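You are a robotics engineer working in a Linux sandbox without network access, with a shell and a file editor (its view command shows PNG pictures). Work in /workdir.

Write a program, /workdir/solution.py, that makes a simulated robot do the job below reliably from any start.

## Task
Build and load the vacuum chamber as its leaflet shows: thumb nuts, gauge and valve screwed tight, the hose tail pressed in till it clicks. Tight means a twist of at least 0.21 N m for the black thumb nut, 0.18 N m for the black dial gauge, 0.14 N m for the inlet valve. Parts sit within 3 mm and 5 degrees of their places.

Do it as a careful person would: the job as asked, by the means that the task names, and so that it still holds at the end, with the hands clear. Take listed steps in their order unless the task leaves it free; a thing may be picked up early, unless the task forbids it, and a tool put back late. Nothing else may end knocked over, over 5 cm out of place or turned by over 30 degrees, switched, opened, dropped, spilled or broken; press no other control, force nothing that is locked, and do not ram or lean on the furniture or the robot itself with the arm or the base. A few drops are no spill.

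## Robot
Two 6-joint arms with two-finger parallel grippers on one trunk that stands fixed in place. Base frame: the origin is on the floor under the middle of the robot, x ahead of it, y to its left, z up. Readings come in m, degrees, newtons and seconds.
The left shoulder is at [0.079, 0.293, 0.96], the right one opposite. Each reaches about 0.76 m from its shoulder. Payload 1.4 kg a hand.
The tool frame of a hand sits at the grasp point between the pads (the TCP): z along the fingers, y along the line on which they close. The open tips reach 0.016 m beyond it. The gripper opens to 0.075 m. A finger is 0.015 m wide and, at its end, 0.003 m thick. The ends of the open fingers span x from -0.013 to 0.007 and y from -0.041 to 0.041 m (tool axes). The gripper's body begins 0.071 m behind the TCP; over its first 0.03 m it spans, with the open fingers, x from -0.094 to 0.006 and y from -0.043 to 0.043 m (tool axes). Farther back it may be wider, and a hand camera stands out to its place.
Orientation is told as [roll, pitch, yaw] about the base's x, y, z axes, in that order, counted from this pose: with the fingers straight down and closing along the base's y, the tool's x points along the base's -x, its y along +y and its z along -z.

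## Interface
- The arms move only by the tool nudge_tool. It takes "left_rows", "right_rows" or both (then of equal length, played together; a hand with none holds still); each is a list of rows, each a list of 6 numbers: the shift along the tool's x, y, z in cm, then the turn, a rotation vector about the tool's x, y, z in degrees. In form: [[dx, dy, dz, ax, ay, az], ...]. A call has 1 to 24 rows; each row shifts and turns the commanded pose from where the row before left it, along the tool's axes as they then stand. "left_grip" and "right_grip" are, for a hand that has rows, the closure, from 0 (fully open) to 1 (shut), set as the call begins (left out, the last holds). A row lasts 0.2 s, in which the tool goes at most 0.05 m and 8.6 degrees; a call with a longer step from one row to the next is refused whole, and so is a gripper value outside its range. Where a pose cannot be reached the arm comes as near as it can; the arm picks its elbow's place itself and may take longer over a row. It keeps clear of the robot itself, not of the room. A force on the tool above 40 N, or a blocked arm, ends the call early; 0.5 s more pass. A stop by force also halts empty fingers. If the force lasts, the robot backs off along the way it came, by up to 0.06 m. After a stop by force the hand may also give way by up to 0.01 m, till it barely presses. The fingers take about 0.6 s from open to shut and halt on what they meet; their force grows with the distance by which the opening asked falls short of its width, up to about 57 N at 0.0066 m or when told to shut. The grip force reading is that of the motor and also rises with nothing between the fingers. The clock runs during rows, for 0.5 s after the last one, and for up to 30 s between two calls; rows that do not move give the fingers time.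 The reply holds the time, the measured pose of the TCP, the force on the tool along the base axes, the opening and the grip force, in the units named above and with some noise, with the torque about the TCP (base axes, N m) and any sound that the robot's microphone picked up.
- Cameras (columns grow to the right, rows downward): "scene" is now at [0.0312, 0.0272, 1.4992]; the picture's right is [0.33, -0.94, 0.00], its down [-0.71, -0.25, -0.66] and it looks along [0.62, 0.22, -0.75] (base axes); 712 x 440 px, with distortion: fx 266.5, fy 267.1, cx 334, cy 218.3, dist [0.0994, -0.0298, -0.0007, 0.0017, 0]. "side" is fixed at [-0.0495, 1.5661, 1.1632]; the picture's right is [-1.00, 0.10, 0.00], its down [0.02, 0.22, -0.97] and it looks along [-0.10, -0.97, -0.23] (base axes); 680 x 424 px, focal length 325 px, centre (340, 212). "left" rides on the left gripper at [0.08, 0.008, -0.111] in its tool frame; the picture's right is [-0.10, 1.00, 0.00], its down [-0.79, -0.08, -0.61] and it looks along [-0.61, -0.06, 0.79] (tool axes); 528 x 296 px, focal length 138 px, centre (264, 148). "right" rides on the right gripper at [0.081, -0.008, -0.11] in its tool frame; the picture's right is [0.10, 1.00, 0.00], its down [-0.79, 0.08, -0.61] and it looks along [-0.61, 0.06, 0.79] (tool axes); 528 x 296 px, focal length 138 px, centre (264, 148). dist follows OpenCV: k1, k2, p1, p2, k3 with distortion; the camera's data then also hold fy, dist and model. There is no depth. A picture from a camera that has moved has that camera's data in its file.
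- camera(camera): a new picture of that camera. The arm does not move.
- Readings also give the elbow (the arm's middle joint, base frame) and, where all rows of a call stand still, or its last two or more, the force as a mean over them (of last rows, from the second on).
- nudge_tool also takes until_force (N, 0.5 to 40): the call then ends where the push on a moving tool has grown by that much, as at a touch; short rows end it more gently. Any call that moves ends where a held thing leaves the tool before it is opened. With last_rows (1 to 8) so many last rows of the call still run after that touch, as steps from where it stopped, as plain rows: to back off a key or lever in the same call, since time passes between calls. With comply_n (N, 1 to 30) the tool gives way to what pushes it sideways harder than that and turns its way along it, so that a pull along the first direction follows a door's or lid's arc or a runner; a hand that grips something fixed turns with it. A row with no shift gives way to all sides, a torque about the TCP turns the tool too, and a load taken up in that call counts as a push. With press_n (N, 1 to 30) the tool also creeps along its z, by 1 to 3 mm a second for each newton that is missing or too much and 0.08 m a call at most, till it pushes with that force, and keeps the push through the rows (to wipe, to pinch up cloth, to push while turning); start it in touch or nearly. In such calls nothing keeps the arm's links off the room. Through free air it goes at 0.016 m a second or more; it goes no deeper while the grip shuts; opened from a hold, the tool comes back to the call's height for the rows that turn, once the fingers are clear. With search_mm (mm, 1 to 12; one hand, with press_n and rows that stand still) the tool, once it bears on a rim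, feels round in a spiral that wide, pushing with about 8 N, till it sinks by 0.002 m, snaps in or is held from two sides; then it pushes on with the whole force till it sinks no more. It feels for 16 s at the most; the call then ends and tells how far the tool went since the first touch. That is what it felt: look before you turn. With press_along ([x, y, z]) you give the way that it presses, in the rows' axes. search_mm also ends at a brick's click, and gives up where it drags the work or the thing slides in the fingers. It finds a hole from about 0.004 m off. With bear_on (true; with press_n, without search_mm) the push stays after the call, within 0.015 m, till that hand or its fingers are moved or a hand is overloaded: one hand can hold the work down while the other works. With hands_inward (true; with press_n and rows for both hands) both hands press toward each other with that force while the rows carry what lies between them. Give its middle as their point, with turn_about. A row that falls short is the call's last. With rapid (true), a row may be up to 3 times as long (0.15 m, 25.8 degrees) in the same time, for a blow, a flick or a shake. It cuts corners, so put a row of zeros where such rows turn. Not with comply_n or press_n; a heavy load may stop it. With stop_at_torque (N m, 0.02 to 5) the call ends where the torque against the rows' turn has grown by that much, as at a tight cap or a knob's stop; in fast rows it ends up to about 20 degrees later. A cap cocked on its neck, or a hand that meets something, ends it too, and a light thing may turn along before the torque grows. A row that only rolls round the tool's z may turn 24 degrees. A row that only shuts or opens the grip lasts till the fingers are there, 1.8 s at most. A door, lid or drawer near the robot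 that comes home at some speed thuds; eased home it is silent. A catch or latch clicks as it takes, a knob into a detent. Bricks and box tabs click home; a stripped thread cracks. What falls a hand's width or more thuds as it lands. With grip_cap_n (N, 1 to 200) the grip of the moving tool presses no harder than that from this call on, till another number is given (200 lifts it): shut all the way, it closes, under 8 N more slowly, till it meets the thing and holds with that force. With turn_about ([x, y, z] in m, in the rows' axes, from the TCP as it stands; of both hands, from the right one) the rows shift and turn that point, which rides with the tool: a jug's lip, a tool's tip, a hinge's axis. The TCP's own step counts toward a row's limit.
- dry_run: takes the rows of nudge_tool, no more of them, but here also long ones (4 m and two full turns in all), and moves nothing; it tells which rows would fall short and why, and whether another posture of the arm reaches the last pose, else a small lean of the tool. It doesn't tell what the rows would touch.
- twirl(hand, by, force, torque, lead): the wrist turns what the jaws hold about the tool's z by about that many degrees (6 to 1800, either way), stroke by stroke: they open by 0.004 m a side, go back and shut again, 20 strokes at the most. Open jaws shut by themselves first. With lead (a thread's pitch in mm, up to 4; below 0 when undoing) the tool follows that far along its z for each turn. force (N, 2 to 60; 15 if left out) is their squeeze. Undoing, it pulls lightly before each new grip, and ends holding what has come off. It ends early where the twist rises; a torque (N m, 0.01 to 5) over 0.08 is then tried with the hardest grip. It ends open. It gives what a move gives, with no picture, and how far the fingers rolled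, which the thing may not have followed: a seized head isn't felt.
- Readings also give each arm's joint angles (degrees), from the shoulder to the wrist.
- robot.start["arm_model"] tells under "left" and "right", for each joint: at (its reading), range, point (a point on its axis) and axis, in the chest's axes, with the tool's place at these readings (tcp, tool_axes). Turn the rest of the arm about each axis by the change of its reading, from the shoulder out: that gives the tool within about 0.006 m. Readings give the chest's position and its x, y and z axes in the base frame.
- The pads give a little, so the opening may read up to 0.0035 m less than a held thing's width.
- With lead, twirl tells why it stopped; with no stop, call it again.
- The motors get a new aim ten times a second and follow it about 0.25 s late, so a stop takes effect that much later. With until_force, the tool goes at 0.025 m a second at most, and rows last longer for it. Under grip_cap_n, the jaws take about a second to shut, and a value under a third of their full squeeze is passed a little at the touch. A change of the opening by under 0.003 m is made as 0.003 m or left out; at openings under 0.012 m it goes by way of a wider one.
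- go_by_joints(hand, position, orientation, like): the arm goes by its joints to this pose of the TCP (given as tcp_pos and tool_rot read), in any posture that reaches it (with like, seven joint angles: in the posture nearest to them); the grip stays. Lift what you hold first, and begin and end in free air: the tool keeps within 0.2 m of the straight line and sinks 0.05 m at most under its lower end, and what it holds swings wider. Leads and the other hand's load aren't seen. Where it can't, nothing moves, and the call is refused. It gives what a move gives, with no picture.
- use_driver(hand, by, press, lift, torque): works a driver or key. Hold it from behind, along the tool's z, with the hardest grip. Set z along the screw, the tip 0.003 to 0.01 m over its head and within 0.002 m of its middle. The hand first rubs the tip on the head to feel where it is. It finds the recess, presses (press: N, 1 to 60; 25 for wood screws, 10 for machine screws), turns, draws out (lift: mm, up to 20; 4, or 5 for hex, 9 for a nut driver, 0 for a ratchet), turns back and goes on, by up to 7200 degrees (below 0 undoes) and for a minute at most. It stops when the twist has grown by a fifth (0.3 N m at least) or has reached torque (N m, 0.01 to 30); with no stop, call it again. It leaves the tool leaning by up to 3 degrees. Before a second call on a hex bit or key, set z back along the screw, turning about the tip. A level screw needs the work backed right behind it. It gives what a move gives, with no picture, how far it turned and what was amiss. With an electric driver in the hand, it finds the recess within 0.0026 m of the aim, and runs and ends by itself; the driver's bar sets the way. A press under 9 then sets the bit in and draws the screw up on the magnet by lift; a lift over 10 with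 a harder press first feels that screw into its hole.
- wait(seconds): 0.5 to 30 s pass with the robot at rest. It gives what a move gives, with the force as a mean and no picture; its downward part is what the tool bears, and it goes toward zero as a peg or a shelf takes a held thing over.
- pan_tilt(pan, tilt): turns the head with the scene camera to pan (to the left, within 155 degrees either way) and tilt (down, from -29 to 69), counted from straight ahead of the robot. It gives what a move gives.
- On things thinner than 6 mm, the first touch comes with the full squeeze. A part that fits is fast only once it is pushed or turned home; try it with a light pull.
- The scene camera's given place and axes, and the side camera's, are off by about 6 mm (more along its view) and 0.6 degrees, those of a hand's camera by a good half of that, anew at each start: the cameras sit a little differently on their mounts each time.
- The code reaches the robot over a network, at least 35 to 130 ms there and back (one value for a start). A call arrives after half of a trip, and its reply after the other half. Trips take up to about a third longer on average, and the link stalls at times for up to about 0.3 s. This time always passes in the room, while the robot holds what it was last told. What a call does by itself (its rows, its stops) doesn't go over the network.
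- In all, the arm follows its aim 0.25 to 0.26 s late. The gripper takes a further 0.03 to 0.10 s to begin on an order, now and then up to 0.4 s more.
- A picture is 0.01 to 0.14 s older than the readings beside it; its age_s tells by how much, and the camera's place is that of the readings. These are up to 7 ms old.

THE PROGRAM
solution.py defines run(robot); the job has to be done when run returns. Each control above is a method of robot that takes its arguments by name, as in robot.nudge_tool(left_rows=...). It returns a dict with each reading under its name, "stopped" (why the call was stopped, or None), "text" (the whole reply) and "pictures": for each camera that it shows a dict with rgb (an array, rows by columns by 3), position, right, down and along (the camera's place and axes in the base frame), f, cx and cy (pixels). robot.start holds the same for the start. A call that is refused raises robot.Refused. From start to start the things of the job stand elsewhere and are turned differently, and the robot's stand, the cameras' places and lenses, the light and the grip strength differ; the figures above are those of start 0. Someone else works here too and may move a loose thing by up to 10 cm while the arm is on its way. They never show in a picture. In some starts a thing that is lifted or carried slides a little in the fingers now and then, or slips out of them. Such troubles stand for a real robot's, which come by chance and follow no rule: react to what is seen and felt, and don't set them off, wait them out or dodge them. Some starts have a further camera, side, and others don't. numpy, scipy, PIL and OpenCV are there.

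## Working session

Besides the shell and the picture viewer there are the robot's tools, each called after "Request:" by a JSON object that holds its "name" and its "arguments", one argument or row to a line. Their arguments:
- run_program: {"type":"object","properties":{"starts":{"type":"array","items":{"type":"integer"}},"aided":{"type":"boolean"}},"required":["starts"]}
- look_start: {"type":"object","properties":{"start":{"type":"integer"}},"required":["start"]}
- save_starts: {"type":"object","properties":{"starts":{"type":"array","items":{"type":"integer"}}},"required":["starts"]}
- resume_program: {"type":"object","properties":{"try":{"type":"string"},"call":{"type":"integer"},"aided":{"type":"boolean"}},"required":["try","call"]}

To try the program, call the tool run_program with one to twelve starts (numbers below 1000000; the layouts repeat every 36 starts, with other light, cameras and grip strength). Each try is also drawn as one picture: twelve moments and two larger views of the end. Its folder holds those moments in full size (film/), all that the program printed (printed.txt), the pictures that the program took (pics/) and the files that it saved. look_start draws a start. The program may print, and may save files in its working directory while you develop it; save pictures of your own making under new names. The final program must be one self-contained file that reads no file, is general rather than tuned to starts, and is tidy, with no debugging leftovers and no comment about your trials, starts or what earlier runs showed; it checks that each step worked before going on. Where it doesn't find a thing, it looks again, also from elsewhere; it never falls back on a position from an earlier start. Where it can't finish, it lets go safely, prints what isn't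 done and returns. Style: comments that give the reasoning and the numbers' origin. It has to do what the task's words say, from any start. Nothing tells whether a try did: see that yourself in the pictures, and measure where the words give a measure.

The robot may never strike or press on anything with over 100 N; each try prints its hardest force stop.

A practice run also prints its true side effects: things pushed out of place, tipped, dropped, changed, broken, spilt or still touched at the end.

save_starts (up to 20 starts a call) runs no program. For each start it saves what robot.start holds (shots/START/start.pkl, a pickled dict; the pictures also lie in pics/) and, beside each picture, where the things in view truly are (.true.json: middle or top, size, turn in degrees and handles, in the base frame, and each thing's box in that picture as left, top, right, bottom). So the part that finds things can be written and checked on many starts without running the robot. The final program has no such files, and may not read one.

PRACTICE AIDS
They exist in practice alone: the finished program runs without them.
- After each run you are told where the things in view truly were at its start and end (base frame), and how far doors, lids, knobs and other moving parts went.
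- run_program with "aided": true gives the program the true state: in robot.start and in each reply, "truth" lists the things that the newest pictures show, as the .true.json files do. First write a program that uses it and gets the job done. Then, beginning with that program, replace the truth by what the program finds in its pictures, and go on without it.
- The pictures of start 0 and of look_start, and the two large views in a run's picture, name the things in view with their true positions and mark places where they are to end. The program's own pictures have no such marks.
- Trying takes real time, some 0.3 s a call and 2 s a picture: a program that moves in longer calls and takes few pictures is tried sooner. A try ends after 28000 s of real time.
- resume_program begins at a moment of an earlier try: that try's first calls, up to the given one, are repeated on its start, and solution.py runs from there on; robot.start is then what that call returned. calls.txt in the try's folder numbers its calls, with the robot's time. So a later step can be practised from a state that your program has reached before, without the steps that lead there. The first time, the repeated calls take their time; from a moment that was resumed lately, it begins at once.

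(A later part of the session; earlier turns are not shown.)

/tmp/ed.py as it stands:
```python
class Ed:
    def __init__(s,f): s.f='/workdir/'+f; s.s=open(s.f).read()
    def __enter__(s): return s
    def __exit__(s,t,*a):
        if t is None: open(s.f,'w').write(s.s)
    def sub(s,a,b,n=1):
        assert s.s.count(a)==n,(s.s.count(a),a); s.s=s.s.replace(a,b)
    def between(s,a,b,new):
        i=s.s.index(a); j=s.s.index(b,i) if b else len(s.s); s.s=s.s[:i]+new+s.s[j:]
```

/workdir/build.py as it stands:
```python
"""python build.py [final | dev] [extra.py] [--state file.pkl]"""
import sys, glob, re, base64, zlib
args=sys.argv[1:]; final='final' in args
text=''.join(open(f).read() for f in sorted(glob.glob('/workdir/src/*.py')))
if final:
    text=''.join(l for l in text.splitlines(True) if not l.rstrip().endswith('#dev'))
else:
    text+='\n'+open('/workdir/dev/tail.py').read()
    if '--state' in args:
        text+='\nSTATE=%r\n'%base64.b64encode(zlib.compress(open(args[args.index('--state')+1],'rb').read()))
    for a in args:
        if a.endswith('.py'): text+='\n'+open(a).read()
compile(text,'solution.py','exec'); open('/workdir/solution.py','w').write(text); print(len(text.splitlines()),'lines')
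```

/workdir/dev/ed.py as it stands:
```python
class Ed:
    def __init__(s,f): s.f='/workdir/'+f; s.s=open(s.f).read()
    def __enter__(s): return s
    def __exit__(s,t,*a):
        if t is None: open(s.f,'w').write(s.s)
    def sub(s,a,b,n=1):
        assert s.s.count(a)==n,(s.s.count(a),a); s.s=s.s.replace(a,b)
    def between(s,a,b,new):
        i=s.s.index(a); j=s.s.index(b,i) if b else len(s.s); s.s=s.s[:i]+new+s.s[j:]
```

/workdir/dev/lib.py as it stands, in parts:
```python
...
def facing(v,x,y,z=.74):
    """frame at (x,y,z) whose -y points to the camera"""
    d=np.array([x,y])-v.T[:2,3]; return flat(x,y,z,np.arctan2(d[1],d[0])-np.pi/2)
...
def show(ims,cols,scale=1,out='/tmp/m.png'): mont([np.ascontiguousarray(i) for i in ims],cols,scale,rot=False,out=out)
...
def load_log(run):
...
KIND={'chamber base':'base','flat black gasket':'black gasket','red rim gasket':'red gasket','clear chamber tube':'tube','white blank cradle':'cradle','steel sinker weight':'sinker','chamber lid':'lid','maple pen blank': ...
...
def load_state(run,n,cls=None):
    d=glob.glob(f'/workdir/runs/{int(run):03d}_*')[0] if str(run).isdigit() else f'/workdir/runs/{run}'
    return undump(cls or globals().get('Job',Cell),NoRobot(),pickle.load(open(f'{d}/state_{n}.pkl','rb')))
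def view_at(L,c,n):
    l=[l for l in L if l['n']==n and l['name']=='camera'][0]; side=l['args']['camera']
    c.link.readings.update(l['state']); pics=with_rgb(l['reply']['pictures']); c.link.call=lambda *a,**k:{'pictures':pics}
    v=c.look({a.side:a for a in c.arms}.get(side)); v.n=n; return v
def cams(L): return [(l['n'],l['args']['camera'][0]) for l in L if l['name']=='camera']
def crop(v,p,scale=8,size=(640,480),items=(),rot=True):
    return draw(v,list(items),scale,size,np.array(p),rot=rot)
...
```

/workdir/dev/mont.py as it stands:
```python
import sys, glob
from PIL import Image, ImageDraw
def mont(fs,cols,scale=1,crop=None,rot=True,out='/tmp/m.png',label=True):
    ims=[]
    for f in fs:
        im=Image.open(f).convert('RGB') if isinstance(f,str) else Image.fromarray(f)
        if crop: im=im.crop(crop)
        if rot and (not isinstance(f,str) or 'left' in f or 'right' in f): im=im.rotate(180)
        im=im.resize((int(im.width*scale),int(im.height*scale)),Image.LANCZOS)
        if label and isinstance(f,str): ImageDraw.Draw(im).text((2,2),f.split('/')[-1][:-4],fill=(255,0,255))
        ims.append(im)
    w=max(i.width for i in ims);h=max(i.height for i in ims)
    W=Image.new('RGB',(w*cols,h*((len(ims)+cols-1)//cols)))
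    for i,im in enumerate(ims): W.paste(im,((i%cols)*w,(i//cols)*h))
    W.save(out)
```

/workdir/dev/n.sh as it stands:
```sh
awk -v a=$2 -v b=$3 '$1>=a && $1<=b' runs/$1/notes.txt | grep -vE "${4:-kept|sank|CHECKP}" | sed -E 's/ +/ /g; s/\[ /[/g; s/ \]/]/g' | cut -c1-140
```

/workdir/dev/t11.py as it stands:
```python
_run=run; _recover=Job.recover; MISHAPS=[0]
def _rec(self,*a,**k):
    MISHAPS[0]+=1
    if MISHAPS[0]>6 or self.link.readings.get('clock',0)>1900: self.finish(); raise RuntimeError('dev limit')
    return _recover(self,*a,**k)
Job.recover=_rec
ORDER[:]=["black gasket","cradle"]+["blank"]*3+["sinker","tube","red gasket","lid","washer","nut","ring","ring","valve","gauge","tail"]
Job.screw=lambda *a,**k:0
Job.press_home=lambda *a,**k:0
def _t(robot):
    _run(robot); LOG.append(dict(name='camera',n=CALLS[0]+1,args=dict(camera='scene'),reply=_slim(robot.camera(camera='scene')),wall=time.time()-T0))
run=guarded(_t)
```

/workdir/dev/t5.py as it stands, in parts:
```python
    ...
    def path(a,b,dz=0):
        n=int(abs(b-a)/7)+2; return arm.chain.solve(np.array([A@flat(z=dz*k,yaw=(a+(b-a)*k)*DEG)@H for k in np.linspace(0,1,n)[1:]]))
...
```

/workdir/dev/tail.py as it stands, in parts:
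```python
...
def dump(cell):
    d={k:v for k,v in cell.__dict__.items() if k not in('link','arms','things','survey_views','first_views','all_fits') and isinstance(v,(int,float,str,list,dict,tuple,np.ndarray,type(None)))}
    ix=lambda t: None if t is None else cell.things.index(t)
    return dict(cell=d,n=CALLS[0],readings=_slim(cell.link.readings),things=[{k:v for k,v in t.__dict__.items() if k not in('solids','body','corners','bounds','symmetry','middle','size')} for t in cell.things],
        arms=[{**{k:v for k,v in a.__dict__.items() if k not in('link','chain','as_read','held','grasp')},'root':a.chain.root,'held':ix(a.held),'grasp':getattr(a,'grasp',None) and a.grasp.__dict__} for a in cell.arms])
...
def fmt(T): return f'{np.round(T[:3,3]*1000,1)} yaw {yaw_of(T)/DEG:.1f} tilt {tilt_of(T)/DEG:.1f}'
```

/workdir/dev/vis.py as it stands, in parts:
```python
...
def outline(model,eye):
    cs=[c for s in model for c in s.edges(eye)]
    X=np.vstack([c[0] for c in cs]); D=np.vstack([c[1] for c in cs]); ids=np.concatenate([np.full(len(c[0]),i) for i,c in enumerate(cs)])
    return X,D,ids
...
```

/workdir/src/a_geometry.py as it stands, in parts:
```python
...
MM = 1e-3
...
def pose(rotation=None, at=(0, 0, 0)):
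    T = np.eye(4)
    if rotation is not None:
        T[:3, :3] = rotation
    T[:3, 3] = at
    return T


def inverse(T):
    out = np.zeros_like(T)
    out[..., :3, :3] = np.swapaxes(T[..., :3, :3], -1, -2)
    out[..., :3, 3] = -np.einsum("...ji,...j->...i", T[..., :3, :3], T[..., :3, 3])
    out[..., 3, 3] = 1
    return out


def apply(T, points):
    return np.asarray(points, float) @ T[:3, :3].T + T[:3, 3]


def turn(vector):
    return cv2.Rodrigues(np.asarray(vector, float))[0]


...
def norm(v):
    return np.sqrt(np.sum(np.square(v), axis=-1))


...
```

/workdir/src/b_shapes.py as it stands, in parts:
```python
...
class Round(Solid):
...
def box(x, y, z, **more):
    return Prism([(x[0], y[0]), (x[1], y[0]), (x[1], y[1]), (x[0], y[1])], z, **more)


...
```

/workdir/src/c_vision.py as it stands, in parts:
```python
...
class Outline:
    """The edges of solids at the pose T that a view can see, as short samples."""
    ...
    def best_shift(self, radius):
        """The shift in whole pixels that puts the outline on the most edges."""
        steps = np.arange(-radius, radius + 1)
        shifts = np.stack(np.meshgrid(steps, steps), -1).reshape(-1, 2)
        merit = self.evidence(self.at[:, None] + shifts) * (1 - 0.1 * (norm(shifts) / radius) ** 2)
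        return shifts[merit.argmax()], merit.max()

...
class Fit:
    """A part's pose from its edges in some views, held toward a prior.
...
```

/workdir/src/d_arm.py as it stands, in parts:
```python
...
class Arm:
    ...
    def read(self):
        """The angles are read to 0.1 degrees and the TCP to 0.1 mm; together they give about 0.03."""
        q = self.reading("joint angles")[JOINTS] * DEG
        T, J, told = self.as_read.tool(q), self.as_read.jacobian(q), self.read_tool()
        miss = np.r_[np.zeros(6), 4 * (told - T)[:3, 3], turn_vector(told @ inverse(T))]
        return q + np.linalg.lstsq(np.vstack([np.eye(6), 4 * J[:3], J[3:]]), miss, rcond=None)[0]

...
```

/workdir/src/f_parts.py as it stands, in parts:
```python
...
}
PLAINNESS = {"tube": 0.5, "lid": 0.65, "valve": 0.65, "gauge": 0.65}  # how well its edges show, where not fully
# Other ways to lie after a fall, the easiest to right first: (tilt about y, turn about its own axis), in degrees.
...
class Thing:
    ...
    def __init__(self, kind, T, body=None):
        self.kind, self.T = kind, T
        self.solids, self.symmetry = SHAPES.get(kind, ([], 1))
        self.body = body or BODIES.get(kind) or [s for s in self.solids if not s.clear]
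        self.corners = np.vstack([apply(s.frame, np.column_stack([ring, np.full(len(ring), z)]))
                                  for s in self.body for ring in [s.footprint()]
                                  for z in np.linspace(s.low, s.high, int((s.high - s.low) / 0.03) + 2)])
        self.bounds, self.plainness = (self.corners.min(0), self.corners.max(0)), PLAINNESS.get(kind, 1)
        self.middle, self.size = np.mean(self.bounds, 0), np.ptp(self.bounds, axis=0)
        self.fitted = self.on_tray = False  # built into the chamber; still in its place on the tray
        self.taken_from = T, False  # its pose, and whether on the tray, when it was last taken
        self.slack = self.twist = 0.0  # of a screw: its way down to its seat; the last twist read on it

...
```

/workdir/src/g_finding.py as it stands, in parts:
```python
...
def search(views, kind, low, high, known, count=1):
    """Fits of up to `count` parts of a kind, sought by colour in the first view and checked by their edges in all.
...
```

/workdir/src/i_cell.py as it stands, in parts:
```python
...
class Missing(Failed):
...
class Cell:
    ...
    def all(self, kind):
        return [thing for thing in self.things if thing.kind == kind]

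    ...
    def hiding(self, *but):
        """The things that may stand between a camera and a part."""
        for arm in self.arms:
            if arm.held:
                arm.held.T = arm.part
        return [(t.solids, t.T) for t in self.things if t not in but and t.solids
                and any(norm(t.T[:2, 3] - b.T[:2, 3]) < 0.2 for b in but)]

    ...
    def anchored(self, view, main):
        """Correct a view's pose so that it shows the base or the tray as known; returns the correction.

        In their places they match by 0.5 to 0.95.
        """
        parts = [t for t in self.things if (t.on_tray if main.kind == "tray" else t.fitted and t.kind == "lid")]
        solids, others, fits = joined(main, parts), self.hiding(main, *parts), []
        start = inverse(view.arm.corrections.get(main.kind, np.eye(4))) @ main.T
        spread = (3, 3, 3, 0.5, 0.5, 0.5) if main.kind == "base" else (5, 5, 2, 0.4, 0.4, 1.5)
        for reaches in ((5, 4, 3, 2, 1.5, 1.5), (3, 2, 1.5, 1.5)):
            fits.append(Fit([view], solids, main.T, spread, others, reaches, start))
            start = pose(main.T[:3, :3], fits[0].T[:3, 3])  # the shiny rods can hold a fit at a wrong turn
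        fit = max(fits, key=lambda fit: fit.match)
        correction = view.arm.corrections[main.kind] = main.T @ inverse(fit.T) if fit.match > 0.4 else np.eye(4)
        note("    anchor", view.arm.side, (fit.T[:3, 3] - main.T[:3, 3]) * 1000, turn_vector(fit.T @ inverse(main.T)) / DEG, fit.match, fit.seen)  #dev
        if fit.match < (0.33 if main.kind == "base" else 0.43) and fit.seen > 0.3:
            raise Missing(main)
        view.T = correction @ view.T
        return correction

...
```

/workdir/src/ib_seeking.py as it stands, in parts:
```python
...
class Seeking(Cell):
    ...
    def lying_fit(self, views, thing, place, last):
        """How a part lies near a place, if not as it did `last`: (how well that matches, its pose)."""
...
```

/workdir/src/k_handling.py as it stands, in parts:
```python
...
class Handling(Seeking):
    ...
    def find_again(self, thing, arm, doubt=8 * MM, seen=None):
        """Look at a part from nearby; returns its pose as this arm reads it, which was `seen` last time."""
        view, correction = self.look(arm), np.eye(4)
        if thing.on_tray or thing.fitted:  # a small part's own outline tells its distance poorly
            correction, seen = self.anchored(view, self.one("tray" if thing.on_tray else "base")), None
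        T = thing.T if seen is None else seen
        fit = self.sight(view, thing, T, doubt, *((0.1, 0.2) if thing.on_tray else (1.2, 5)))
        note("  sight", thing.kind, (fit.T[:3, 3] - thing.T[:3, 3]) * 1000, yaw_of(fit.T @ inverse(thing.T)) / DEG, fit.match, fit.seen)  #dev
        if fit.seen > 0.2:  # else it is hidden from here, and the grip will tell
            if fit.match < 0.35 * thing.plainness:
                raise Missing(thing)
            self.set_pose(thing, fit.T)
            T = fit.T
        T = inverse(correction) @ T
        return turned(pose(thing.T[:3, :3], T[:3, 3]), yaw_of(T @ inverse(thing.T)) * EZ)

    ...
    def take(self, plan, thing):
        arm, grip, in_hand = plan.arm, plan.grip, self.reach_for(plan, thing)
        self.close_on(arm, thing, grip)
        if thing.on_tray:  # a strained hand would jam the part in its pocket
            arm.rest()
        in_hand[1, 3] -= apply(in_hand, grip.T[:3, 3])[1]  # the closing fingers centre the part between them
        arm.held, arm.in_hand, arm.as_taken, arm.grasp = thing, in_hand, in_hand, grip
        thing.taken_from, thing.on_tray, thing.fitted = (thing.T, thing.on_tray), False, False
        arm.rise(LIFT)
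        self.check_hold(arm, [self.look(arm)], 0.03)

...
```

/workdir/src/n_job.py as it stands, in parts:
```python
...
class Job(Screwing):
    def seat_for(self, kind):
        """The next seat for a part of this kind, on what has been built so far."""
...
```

```bash
cd /workdir && cat > /tmp/e3.py <<'EOF'
exec(open('dev/ed.py').read())
with Ed('src/f_parts.py') as e:
    e.sub('PLAINNESS = {"tube": 0.5, "lid": 0.65, "valve": 0.65, "gauge": 0.65}  # how well its edges show, where not fully',
          'PLAINNESS = {"tube": 0.5, "base": 0.65, "lid": 0.65, "valve": 0.65, "gauge": 0.65}  # how well its edges show')
    e.sub('''        self.taken_from = T, False''','''        self.sought = False  # searched for since it was last handled: a fainter match will then do
        self.taken_from = T, False''')
with Ed('src/k_handling.py') as e:
    e.sub('''            if fit.match < 0.35 * thing.plainness:
                raise Missing(thing)''','''            # A part that was moved a little still matches by up to 0.5.
            if fit.match < (0.35 if thing.sought or thing.on_tray or thing.fitted else 0.55) * thing.plainness:
                raise Missing(thing)''')
    e.sub('''        thing.taken_from, thing.on_tray, thing.fitted = (thing.T, thing.on_tray), False, False
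''','''        thing.taken_from = thing.T, thing.on_tray
        thing.on_tray = thing.fitted = thing.sought = False
''')
with Ed('src/i_cell.py') as e:
    e.sub('''        fit = max(fits, key=lambda fit: fit.match)
        correction = view''','''        outline = Outline(view, solids, main.T, others)
        if max(fit.match for fit in fits) < 0.5 and len(outline.at) > 5:  # far out, an arm may be a centimetre off
            right, down = outline.best_shift(12)[0] / view.f
            start = view.T @ pose(turn((-down, right, 0))) @ inverse(view.T) @ main.T
            far = Fit([view], solids, main.T, spread, others, (3, 2, 1.5, 1.5), start)
            fits += [far] * all(far.match > fit.match + 0.15 for fit in fits)
        fit = max(fits, key=lambda fit: fit.match)
        correction = view''')
    e.sub('''        if fit.match < (0.33 if main.kind == "base" else 0.43) and fit.seen > 0.3:''',
          '''        if fit.match < (0.3 if main.kind == "base" else 0.43) - 0.1 * main.sought and fit.seen > 0.3:''')
EOF
python /tmp/e3.py; bash dev/n.sh 038_start4 262 330 | cut -c1-200 | grep -v "sank\|watch" | head -60
```

```text
 262 at grasp [0.48 -0.43 -0.23] [-0.27 -0.46 0.38]
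 263 opening 29.60 31.3
 265 held [-1.66 0.05 0.83] [0.08 -0.44 -0.38] 0.79 0.68 0.60 29.60
 268 ~ stopped in row 6 (left hand): the held thing left the tool; the commanded pose is now the measured one
 268 FAILED the left arm was stopped: stopped in row 6 (left hand): the held thing left the tool; the commanded pose is now the measured one
 279 inspected sinker [313.24 273.58 740.] 0.52 [316.2 295.5 749.7] yaw -49.9 tilt 49.6
 279 no way left 0.02
 279 no way left 0.01
 279 FAILED no clear way for the left arm
 286 inspected sinker [313.24 273.58 740.] 0.68 [297. 283.2 770.6] yaw -47.3 tilt 125.0
 286 no way left 0.02
 286 no way left 0.01
 286 FAILED no clear way for the left arm
 294 inspected sinker [313.24 273.58 740.] 0.62 [318.7 299.1 760.] yaw -29.7 tilt 133.4
 294 no way left 0.02
 294 no way left 0.01
 294 FAILED no clear way for the left arm
 302 inspected sinker [313.24 273.58 740.] 0.64 [301.2 288.9 760.7] yaw 130.3 tilt 125.9
 302 no way left 0.02
 302 no way left 0.01
 302 FAILED no clear way for the left arm
 310 inspected sinker [313.24 273.58 740.] 0.77 [303.6 286.3 759.6] yaw 131.6 tilt 125.0
 310 FAILED neither hand can take the sinker
 318 inspected sinker [311. 292.79 740.] 0.68 [302.1 287. 759.4] yaw 132.0 tilt 125.1
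 322 sightings [(np.float64(-0.25), array([309., 294., 740.])), (np.float64(-0.09), array([264., 333., 740.])), (np.float64(-0.04), array([3
 325 sightings [(np.float64(-0.05), array([741., 147., 740.])), (np.float64(-0.05), array([519., -153., 757.])), (np.float64(-0.04), array([
 329 inspected sinker [741. 147. 740.] 0.71 [715.5 119.6 778.7] yaw -6.9 tilt 89.1
 329 FAILED no free place for the sinker
```

```bash
cd /workdir && ls keep | head -50 | tr '\n' ' '; echo; for d in runs/*; do n=$(grep -c inspected $d/notes.txt 2>/dev/null); p=$(ls $d/pics 2>/dev/null | wc -l); [ "${n:-0}" -gt 0 ] && echo -n "$(basename $d):$n/$p "; done; echo; sed -n 91,99p dev/lib.py | cut -c1-260; sed -n 52,94p src/f_parts.py | cut -c1-200; nproc
```

```text
037_start0 037_start1 037_start10 037_start15 037_start17 037_start7 037_start8 038_start11 038_start12 038_start14 038_start16 038_start2 038_start4 038_start9 
036_start0:9/0 036_start1:9/0 036_start3:14/0 036_start5:1/0 036_start6:1/0 036_start7:17/0 037_start0:1/468 037_start1:1/402 037_start10:5/494 037_start15:13/252 037_start17:6/422 037_start7:6/564 038_start11:1/406 038_start12:3/480 038_start14:6/538 038_start16:13/266 038_start4:7/192 038_start9:1/382 
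def load_log(run):
    d=glob.glob(f'/workdir/runs/{int(run):03d}_*')[0] if str(run).isdigit() else f'/workdir/runs/{run}'
    L=pickle.load(open(d+'/log.pkl','rb')); state={}
    fs={c:sorted(glob.glob(d+f'/pics/*_{c}.png'),key=lambda f:int(os.path.basename(f).split('_')[0])) for c in ('left','right','scene','side')}
    for l in L:
        state={**state,**l['reply']}; l['state']=state
        for c,p in (l['reply'].get('pictures') or {}).items():
            if fs[c]: p['file']=fs[c].pop(0)
    return L


def stem(radius):
    """Its end is left out: over a hole, that is easily taken for the hole's rim."""
    return Round(radius, (-11, 0), edges="s")


def gauge_solids():
    dial = pose(turn(90 * DEG * EX), (0, 0, 41.8 * MM))
    return [Round(26.2, (-11.4, 11.2), frame=dial), box((-6.7, 6.7), (-6.7, 6.7), (3, 17), edges="s"),
            Round(9.5, (0, 3), edges="bs"), stem(5.9)]


def valve_solids():
    return [hexagon(11.4, (0, 8), edges="bs"), Round(10.9, (8, 30), edges="s"), Round(9.5, (30, VALVE_TOP), edges="ts"),
            mark(5, VALVE_TOP, tone=DARK), box((-16.5, 16.5), (-19, -14.7), (15.3, 24), tone=RED), stem(5.9)]


TRAY_TOP = 18
PEGS = [(56 * k, 0) for k in range(-2, 3)]
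TRAY_PLACES = [("washer", (*at, 26.4)) for at in PEGS[:3]] + [("ring", (*at, 26.4)) for at in PEGS[3:]] + [
    ("gauge", (-106, 66, TRAY_TOP)), ("valve", (-48, 66, TRAY_TOP)), ("tail", (-3.7, 66, TRAY_TOP))] + [
    ("blank", (38 + 45 * k, 66, 4.4)) for k in range(3)]

# kind: (solids as the cameras see them, how many times it repeats in a full turn; 0 for round)
SHAPES = {
    "base": (base_solids(), 1),
    "black gasket": ([Round(59.8, (0, 4), hole=48.5, edges="tbTB", tone=DARK)], 0),
    "cradle": ([box((-37.5, 37.5), (-15, 15), (0, 20), tone=LIGHT)] + [
        box((-10.2, 10.2), (-10.5, 10.5), (19.9, 20), at=(x, 0), edges="t", tone=DARK, clear=True) for x in POCKETS], 2),
    "blank": ([box((-10, 10), (-10, 10), (0, 79.5))], 4),
    "sinker": ([box((-38.8, 38.8), (-14.8, 14.8), (0, 12), edges="ts"), Round(6.5, (12, 24), edges="ts")], 2),
    "tube": ([Glass(54, (0, 110), hole=48.8, edges="s", tone=HAZE, clear=True)], 0),
    "red gasket": ([Round(59.8, (0, 10), hole=46.8, edges="tbT", tone=RED)], 0),
    "lid": (lid_solids(), 1),
    "washer": ([Round(11, (0, 2), edges=""), mark(11, 2.1), mark(4.45, 2.1)], 0),
    "nut": ([Round(14.8, (5.9, 15.4), tone=DARK), Round(9, (0, 5.9), edges=""), mark(4, 15.4, tone=DARK),
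             mark(8.6, -0.05, tone=BRASS), mark(4, -0.05, tone=DARK)], 0),
    "ring": ([Round(10, (0, 3), hole=6.8, edges="tbT", tone=BLUE)], 0),
    "gauge": (gauge_solids(), 1),
    "valve": (valve_solids(), 1),
    "tail": ([Round(7.4, (0, 9.6)), Round(4.2, (9.6, 33), edges="ts"), stem(4.2)], 0),
    "rod": ([Round(3.9, (-12, 0), edges="s"), mark(3.9, 0.05)], 0),  # its free end
2
```

```bash
cd /workdir && python build.py dev/t11.py && cat > dev/insp.py <<'EOF'
"""cases of inspections in the kept runs"""
exec(open('/workdir/dev/lib.py').read())
import re
def cases(g='03[78]*'):
    for d in sorted(glob.glob('/workdir/runs/'+g)):
        run=os.path.basename(d); N=re.findall(r'(?m)^ *(\d+) +inspected ([a-z ]+) \[(.*?)\] ([\d.]+) (.*)',open(d+'/notes.txt').read())
        if not N: continue
        L=load_log(run); S=sorted(int(re.findall(r'state_(\d+)',f)[0]) for f in glob.glob(d+'/state_*.pkl'))
        for n,kind,place,match,found in N:
            yield run,L,int(n),max(s for s in S if s<int(n)),kind,np.array(place.split(),float)*MM,float(match),found
def setup(run,L,n,s,kind,place):
    c=load_state(run,s); held=[a for a in c.arms if a.held]
    if held and held[0].held.kind==kind:
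        a=held[0]; t=a.held; t.T=a.part
        if re.search(rf'(?m)^ *{s} CHECKPOINT over',open(f'/workdir/runs/{run}/notes.txt').read()):
            seat=c.seat_for(kind); t.T=seat.facing(seat.place,a); t.fitted=True
        a.held=None
    else: t=min(c.all(kind),key=lambda t:norm(t.T[:2,3]-place[:2])+t.fitted+t.on_tray)
    V=[view_at(L,c,k) for k,cam in cams(L) if k<=n and cam!='s'][-2:] if 0 else [view_at(L,c,k) for k in [k for k,cam in cams(L) if k<=n and cam!='s'][-2:]]
    return c,t,V
def true_near(L,n,kind,place):
    T=[t for l in L if n-4<=l['n']<=n for t in l['reply'].get('truth') or [] if KIND.get(t['name'])==kind]
    return min(T[::-1],key=lambda t:norm(np.array(t['centre'][:2])-place[:2]),default=None)
if __name__=='__main__' and sys.argv[0].endswith('insp.py'):
    for run,L,n,s,kind,place,match,found in cases():
        t=true_near(L,n,kind,place); print(run[1:3]+run[9:].rjust(3),n,kind,np.round(place[:2]*1000),match,found,'| true',t and (np.round(np.array(t['centre'])*1000).tolist(),t['tilt']))
EOF
python dev/insp.py | sed 's/\.0//g; s/  */ /g' | cut -c1-150
```

```text
3120 lines
37 0 510 sinker [414. 282.] 0.78 [398.7 293.9 740.9] yaw 75.8 tilt 0.8 | true ([402, 290, 752], 0)
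37 1 293 sinker [314. 305.] 0.77 [293.5 325.2 741.4] yaw 12.7 tilt 0.4 | true ([295, 324, 752], 0)
37 10 106 base [411. 71.] 0.49 [423.7 65.3 743.1] yaw 1.3 tilt 0.7 | true ([422, 65, 820], 0)
37 10 115 base [358. 63.] 0.53 [423.9 64.1 742.1] yaw 0.8 tilt 0.6 | true ([422, 65, 820], 0)
37 10 127 base [430. 27.] 0.53 [423.9 64.1 742.1] yaw 0.8 tilt 0.6 | true ([422, 65, 820], 0)
37 10 139 base [346. 129.] 0.71 [424.7 64.4 741.7] yaw 0 tilt 0.8 | true ([422, 65, 820], 0)
37 10 428 sinker [419. 179.] 0.83 [429.6 215.5 740.6] yaw 165.9 tilt 0.7 | true ([427, 214, 752], 0)
37 15 354 tube [634. 391.] 08 [600. 429. 743.] yaw 0 tilt 0.9 | true ([570, 435, 795], 0)
37 15 363 tube [576. 438.] 0.61 [569. 438.5 740.5] yaw 0 tilt 0.4 | true ([570, 435, 795], 0)
37 15 367 tube [510. 396.] 0.61 [569. 438.5 740.5] yaw 0 tilt 0.4 | true ([570, 435, 795], 0)
37 15 373 tube [642. 480.] 0.61 [569. 438.5 740.5] yaw 0 tilt 0.4 | true ([583, 433, 795], 0)
37 15 380 tube [690. 201.] 0.61 [569. 438.5 740.5] yaw 0 tilt 0.4 | true ([535, 262, 794], 90)
37 15 391 tube [569. 439.] 01 [564.5 495.2 796.1] yaw -31 tilt 90.2 | true ([533, 261, 793], 90)
37 15 399 tube [549. 279.] 0.9 [500.1 310.9 794.3] yaw -53.3 tilt 90.2 | true ([533, 261, 793], 90)
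37 15 404 tube [533. 267.] 0.87 [499.5 310.7 794.5] yaw -53.3 tilt 90.2 | true ([533, 261, 793], 90)
37 15 413 tube [532. 267.] 0.67 [498.6 309.6 794.7] yaw -53.7 tilt 90.7 | true ([533, 261, 793], 90)
37 15 420 tube [483. 210.] 0.67 [498.6 309.6 794.7] yaw -53.7 tilt 90.7 | true ([533, 261, 793], 90)
37 15 427 tube [546. 270.] 0.67 [498.6 309.6 794.7] yaw -53.7 tilt 90.7 | true ([546, 271, 793], 90)
37 15 433 tube [531. 265.] 0.88 [579.5 230.9 794.5] yaw 118.3 tilt 89.9 | true ([546, 271, 793], 90)
37 15 440 tube [546. 275.] 0.86 [580.1 231.5 794.7] yaw 126.8 tilt 89.8 | true ([546, 271, 793], 90)
37 17 350 sinker [644. 196.] 0.84 [642.1 196.7 741.6] yaw 166.2 tilt 0.1 | true ([642, 193, 752], 0)
37 17 369 sinker [643. 196.] 0.94 [643.4 196. 741.7] yaw 166.1 tilt 0.3 | true ([642, 193, 752], 0)
37 17 414 tube [ 786. -147.] 0.46 [ 758. -202.2 793.8] yaw 91.4 tilt 89.4 | true ([745, 254, 795], 0)
37 17 422 tube [750. 243.] 0.64 [744.8 256.5 740.3] yaw 0 tilt 0.3 | true ([745, 254, 795], 0)
37 17 426 tube [672. 243.] 0.64 [744.8 256.5 740.3] yaw 0 tilt 0.3 | true ([745, 254, 795], 0)
37 17 435 tube [ 774. -270.] 0.64 [744.8 256.5 740.3] yaw 0 tilt 0.3 | true ([745, 254, 795], 0)
37 7 934 tail [ 493. -201.] 0.58 [ 492.9 -200.9 760.7] yaw -83.9 tilt 1.1 | true None
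37 7 943 tail [ 487. -240.] 0.63 [ 493.5 -200.1 759.9] yaw -83.9 tilt 0.3 | true None
37 7 949 tail [475. -75.] 0.91 [ 494. -200.4 759.6] yaw -83.9 tilt 0 | true None
37 7 966 tail [ 493. -201.] 0.62 [ 493.4 -201.3 760.7] yaw -83.9 tilt 0.5 | true None
37 7 975 tail [ 487. -240.] 0.63 [ 493.5 -201.3 760.8] yaw -83.9 tilt 0.3 | true None
37 7 980 tail [475. -78.] 0.75 [ 489. -194.7 769.1] yaw -83.9 tilt 8.9 | true None
38 11 88 base [562. 33.] 0.88 [562. 33.7 741.3] yaw 93.7 tilt 0.6 | true ([562, 33, 820], 0)
38 12 470 sinker [471. 317.] 0.76 [471.9 314.7 739.9] yaw 70.1 tilt 1 | true ([471, 316, 752], 0)
38 12 521 tube [633. 335.] 0.12 [658.6 340.7 740.6] yaw -0 tilt 0.8 | true ([576, 405, 795], 0)
38 12 529 tube [580. 384.] 0.98 [578.1 404.8 741.2] yaw -0 tilt 0.3 | true ([576, 405, 795], 0)
38 14 156 black gasket [433. 110.] 0.66 [435.1 106. 762.7] yaw -134.4 tilt 7.8 | true ([435, 108, 762], 7)
38 14 164 black gasket [450. 93.] 0.7 [436.5 106.8 761.4] yaw 41 tilt 7 | true ([435, 108, 762], 7)
38 14 172 black gasket [437. 107.] 0.72 [436.9 107.3 761.2] yaw 41.6 tilt 7.2 | true ([435, 108, 762], 7)
38 14 180 black gasket [450. 93.] 0.76 [436.5 106.9 760.5] yaw 40.3 tilt 6.6 | true ([435, 108, 762], 7)
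38 14 284 tray [ 410. -146.] 0.81 [ 376.8 -143.5 742.3] yaw -90.1 tilt 1.7 | true None
38 14 1182 ring [465. 110.] 0.81 [467.7 110.6 888.4] yaw 80.8 tilt 9.6 | true ([463, 109, 888], 8)
38 16 237 cradle [409. 261.] 0.95 [380.5 258.9 747.1] yaw 2.5 tilt 10.6 | true ([383, 259, 756], 10)
38 16 338 blank [408. 89.] 0.7 [406.5 87.5 758.3] yaw -176.5 tilt 0.3 | true ([407, 88, 797], 0)
38 16 346 blank [432. 201.] 0.81 [ 402.5 -302.5 765.6] yaw -47.2 tilt 23.4 | true ([407, 88, 797], 0)
38 16 354 blank [ 412. -290.] 0.51 [ 400.1 -324.2 759. ] yaw 78.4 tilt 0.2 | true ([401, -332, 785], 0)
38 16 362 blank [ 459. -312.] 0.51 [ 400.1 -324.2 759. ] yaw 78.4 tilt 0.2 | true ([401, -332, 785], 0)
38 16 371 blank [ 429. -297.] 0.51 [ 400.1 -324.2 759. ] yaw 78.4 tilt 0.2 | true ([401, -332, 785], 0)
38 16 377 blank [ 438. -240.] 0.55 [ 425.1 -236.3 749.5] yaw 87.1 tilt 72.3 | true ([401, -332, 785], 0)
38 16 382 blank [ 435. -354.] 0.71 [ 420.7 -319.4 749.2] yaw -95.3 tilt 89.5 | true ([401, -332, 785], 0)
38 16 388 blank [ 419. -359.] 0.67 [ 400.9 -378.5 758.1] yaw -0.9 tilt 0.9 | true ([399, -377, 785], 0)
38 16 396 blank [ 405. -297.] 0.87 [ 421.6 -318.6 748.6] yaw -95.3 tilt 89 | true ([401, -332, 785], 0)
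38 16 403 blank [ 420. -358.] 0.52 [ 395.8 -373.2 759.1] yaw 16.6 tilt 0.7 | true ([399, -377, 785], 0)
38 16 410 blank [ 405. -297.] 0.63 [ 403.4 -332.2 758.9] yaw -0.3 tilt 1.2 | true ([401, -332, 785], 0)
38 16 415 blank [ 459. -315.] 0.66 [ 423. -303.1 751.8] yaw -94.8 tilt 89.1 | true ([401, -332, 785], 0)
38 4 279 sinker [313. 274.] 0.52 [316.2 295.5 749.7] yaw -49.9 tilt 49.6 | true ([314, 292, 752], 125)
38 4 286 sinker [313. 274.] 0.68 [297. 283.2 770.6] yaw -47.3 tilt 125 | true ([314, 292, 752], 125)
38 4 294 sinker [313. 274.] 0.62 [318.7 299.1 760. ] yaw -29.7 tilt 133.4 | true ([314, 292, 752], 125)
38 4 302 sinker [313. 274.] 0.64 [301.2 288.9 760.7] yaw 130.3 tilt 125.9 | true ([312, 292, 752], 125)
38 4 310 sinker [313. 274.] 0.77 [303.6 286.3 759.6] yaw 131.6 tilt 125 | true ([312, 292, 752], 125)
38 4 318 sinker [311. 293.] 0.68 [302.1 287. 759.4] yaw 132 tilt 125.1 | true ([312, 292, 752], 125)
38 4 329 sinker [741. 147.] 0.71 [715.5 119.6 778.7] yaw -6.9 tilt 89.1 | true ([312, 292, 752], 125)
38 9 139 base [376. 65.] 0.88 [376.3 66.3 741.6] yaw -91.3 tilt 0.4 | true ([377, 67, 820], 0)
```

```bash
cd /workdir && sed -n 38,146p src/h_planning.py; grep -n "def hides" -A14 src/b_shapes.py | head -40; grep -n "^def mark" -A4 src/*.py; grep -n "^def nearest_views" -A8 src/*.py
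```

```text
    links = [wrist + 0.06 * out, knuckle + 0.04 * out] + [
        a + share * (b - a) for a, b in ((knuckle, elbow), (elbow, shoulder)) for share in (0, 0.2, 0.4, 0.6)]
    middles = np.concatenate([np.stack(links, -2),
                              hand[:, :3] @ np.swapaxes(T[..., :3, :3], -1, -2) + T[..., None, :3, 3]], -2)
    return middles, np.r_[np.full(len(links), 0.045), hand[:, 3]]


LINK_BALLS = 10
TRUNK = [box((-100, 172), (-440, 440), (770, 880)), Round(50, (865, 1600))]  # with the margin that the robot keeps


class Space:
    """What one arm has to keep clear of: the table, the trunk, the things, and the other arm in some postures."""

    def __init__(self, arm, things, other=None, postures=None):
        self.arm, self.things, self.other = arm, list(things) + [Thing("trunk", np.eye(4), TRUNK)], None
        if other:
            middles, radii = arm_balls(other, np.array([other.q] if postures is None else postures), other.opening)
            kept = (radii > 4 * MM) | (np.arange(len(radii)) % 4 == 0)
            self.other = middles[:, kept].reshape(-1, 3), np.tile(radii[kept], len(middles))

    def gaps(self, q, opening, far=0.03):
        """Each ball's gap to the nearest obstacle, up to `far`."""
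        middles, radii = arm_balls(self.arm, q, opening)
        points, radii = middles.reshape(-1, 3), np.broadcast_to(radii, middles.shape[:-1]).ravel()
        gap = np.minimum(points[:, 2] - TABLE - radii, far)
        for thing in self.things:
            reach = apply(thing.T, thing.corners)
            near = np.all((points > reach.min(0) - (far + radii)[:, None])
                          & (points < reach.max(0) + (far + radii)[:, None]), 1)
            if near.any():
                gap[near] = np.minimum(gap[near], thing.distance(points[near], far + radii[near]) - radii[near])
        if self.other:
            near = (((radii > 4 * MM) | (np.arange(len(radii)) % middles.shape[-2] % 4 == 0))
                    & np.all((points > self.other[0].min(0) - 0.15) & (points < self.other[0].max(0) + 0.15), 1))
            # The robot's own guard bends a move that brings the arms within a few centimetres.
            between = (cdist(points[near], self.other[0]) - self.other[1]).min(1) - radii[near] - 0.025
            gap[near] = np.minimum(gap[near], between)
        return gap.reshape(middles.shape[:-1])

    def clearance(self, q, opening):
        return self.gaps(q, opening).min(-1)

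    def crowding(self, q, opening):
        """0 with room all round; grows as the links, the fingertips or the rest of the hand come near things."""
        hand = hand_balls(self.arm.chain.sign, opening)
        back = np.r_[np.full(LINK_BALLS, 0.3), norm(hand[:, [0, 2]] - [0, 0.015])]
        gaps = self.gaps(q, opening)[..., :len(back)]
        share = np.clip(gaps / np.minimum(2 * MM + 0.11 * back, 0.025), 0.01, 1)
        return sum(1 / share[..., (back >= low) & (back < high)].min(-1) - 1
                   for low, high in ((0, 0.02), (0.02, 0.06), (0.06, 0.29), (0.29, 1)))

    def leg(self, a, b):
        count = int(np.abs((b - a) * [0.6, 0.6, 0.5, 0.3, 0.2, 0.15]).sum() / 0.015) + 2
        return np.linspace(a, b, count)

    def route(self, start, goal, opening, margin, least_x):
        """Joint angles from start to goal with `margin` all round; near its ends, with what these have."""
        ends = self.chain_points(np.array([start, goal]))
        at_ends = self.gaps(np.array([start, goal]), opening) - 1.5 * MM

        def clear(a, b):
            path = self.leg(a, b)
            points = self.chain_points(path)
            gone = norm(points[:, None] - ends).max(-1)
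            wanted = np.minimum((at_ends + 0.15 * gone[..., None]).min(1), margin)
            return points[:, 0, 0].min() > min(least_x, *ends[:, 0, 0]) - 0.02 and np.all(self.gaps(path, opening) >= wanted)

        def taut(corners):
            for _ in range(24):  # cut corners, so that a load is carried no higher than it has to be
                k, (back, on) = random.integers(1, len(corners) - 1), random.uniform(0.15, 1, 2)
                cut = [corners[k] + share * (corners[k + way] - corners[k]) for way, share in ((-1, back), (1, on))]
                if clear(*cut):
                    corners[k:k + 1] = cut
            return np.vstack([self.leg(a, b) for a, b in zip(corners, corners[1:])])

        if clear(start, goal):
            return self.leg(start, goal)
        random = np.random.default_rng(0)
        trees = [[start]], [[goal]]
        for attempt in range(240):
            tree, other = trees[attempt % 2], trees[1 - attempt % 2]
            branch = tree[0] if attempt < 40 else tree[random.integers(len(tree))]
            via = self.higher(branch[-1], other[0][0], random)
            if via is not None and clear(branch[-1], via):
                tree.append(branch + [via])
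                for far_branch in sorted(other, key=lambda b: len(b) + norm(b[-1] - via))[:4]:
                    if clear(via, far_branch[-1]):
                        return taut((tree[-1] + far_branch[::-1])[::1 - 2 * (attempt % 2)])
        return None

    def chain_points(self, q):
        T = self.arm.chain.tool(q)
        return np.stack([T[..., :3, 3], T[..., :3, :3] @ np.array([0.087, 0, -0.119]) + T[..., :3, 3]], -2)

    def higher(self, q, toward, random):
        """A random posture above q; the hand tips outward where it has to, to get that high."""
        chain = self.arm.chain
        if random.random() < 0.4:
            q = q + random.uniform(0, 0.6) * (toward - q) + random.normal(0, 8 * DEG, 6)
        T = chain.tool(q)
        out = unit((T[:3, 3] - chain.root) * [1, 1, 0])
        by = random.uniform(0.03, 0.2) * (EZ + np.r_[random.normal(0, 0.25, 2), 0] * (random.random() < 0.5))
        by -= random.uniform(0, 0.12) * out * (random.random() < 0.3)
        for tip in np.arange(0, 50, 10) * DEG:
            via = chain.solve(pose(turn(tip * np.cross(out, EZ)) @ T[:3, :3], T[:3, 3] + by))
            if self.arm.room(via) > 2 * DEG:
                return via
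        return None
40:    def hides(self, points, eye):
41-        p = apply(self.local, points)
42-        way = apply(self.local, eye) - p
43-        length = norm(way)
44-        way = way / length[:, None]
45-        rise = np.where(np.abs(way[:, 2]) < 1e-9, 1e-9, way[:, 2])
46-        a, b = (self.low + 2e-5 - p[:, 2]) / rise, (self.high - 2e-5 - p[:, 2]) / rise
47-        near, far = np.maximum(np.minimum(a, b), 0), np.minimum(np.maximum(a, b), length)
48-        return self.chord(p[:, :2], way[:, :2], near, far) > 0.2 * MM
49-
50-    def distance(self, points):
51-        p = apply(self.local, points)
52-        side = self.sideways(p[..., :2])
53-        ends = np.maximum(self.low - p[..., 2], p[..., 2] - self.high)
54-        return np.hypot(np.maximum(side, 0), np.maximum(ends, 0)) + np.minimum(np.maximum(side, ends), 0)
src/f_parts.py:18:def mark(radius, z, **more):
src/f_parts.py-19-    """A circle drawn on a face: the mouth of a hole."""
src/f_parts.py-20-    return Round(radius, (z - 0.1, z), edges="t", clear=True, **more)
src/f_parts.py-21-
src/f_parts.py-22-
src/g_finding.py:135:def nearest_views(views, T, count=6):
src/g_finding.py-136-    """The first view, and the nearest others that show a place."""
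src/g_finding.py-137-    showing = [view for view in views[1:] if view.usable(view.project(T[:3, 3] + 0.01 * EZ))]
src/g_finding.py-138-    return views[:1] + sorted(showing, key=lambda view: norm(view.T[:3, 3] - T[:3, 3]))[:count]
src/g_finding.py-139-
src/g_finding.py-140-
src/g_finding.py-141-def table_edges(view):
src/g_finding.py-142-    """The x of the table's front edge and the y of its left end: where the wood's colour ends."""
src/g_finding.py-143-    view.shares = view.shares or colour_shares(view)
```

```bash
cd /workdir && cat > /tmp/e4.py <<'EOF'
exec(open('dev/ed.py').read())
with Ed('src/f_parts.py') as e:
    e.sub('''Round(6.5, (12, 24), edges="ts")], 2),''','''Round(6.5, (12, 24), edges="ts"),
                box((-38.4, 38.4), (-14.4, 14.4), (-0.05, 0), edges="b", clear=True)], 2),''')
EOF
python /tmp/e4.py; python build.py dev/t11.py; cat > /tmp/c3.py <<'EOF'
exec(open('/workdir/dev/insp.py').read())
ims=[]; res=[]
for run,L,n,s,kind,place,match,found in list(cases('038_start4'))[:6]:
    c,t,V=setup(run,L,n,s,kind,place); m,T=c.lying_fit(V,t,place,t.T); res.append((c,t,V,m,T)); print(n,m,fmt(T),apply(T,t.middle)*1000,max(f[0] for f in c.all_fits))
Tt=res[4][4]
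for c,t,V,m,T in res:
    f=Fit(V,t.solids,Tt,(3,3,3,3,3,3),c.hiding(t),(3,2,1.5,1.5)); w=sum(Outline(v,t.solids,f.T).weights.sum() for v in V); print('right',round(f.match,2),round((f.match-.3)*w,1),[round(Fit([v],t.solids,f.T,(1.5,1.5,1.5,1,1,1),c.hiding(t),(2,1.5)).match,2) for v in V])
    for v in V: ims.append(crop(v,apply(T,t.middle),3,(330,300),[(t.solids,T)],rot=False))
pickle.dump(Tt,open('/tmp/Tt.pkl','wb'))
show(ims,4)
EOF
rm -f /tmp/m.png; time python /tmp/c3.py
```

```text
3121 lines
279 0.6410777822992547 [306.1 288.7 759.4] yaw 131.7 tilt 119.6 [313.94 295.58 753.44] 64.31191615089638
286 0.610322579826636 [304.3 290.5 759.5] yaw 130.8 tilt 120.8 [312.07 297.26 753.33] 75.56607094582978
294 0.4644098561093426 [305.7 287.5 760.8] yaw 131.6 tilt 125.7 [313.   293.88 753.81] 36.21297772905761
302 0.5213418329046543 [304.9 295.  756.9] yaw 132.7 tilt 124.3 [312.31 301.63 750.13] 49.96197746567794
310 0.8380374687227841 [303.9 288.1 762.5] yaw 132.9 tilt 125.9 [311.18 294.53 755.46] 101.26596842548295
318 0.6911038929075309 [302.2 286.8 759.5] yaw 131.4 tilt 124.8 [309.61 293.32 752.63] 103.85715355388493
right 0.62 77.7 [np.float64(0.75), np.float64(0.65)]
right 0.57 65.7 [np.float64(0.55), np.float64(0.71)]
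right 0.49 41.8 [np.float64(0.79), np.float64(0.21)]
right 0.7 91.1 [np.float64(0.65), np.float64(0.9)]
right 0.84 124.5 [np.float64(0.84), np.float64(0.92)]
right 0.65 89.9 [np.float64(0.7), np.float64(0.82)]
real	0m53.995s
user	1m3.544s
sys	0m3.356s
```

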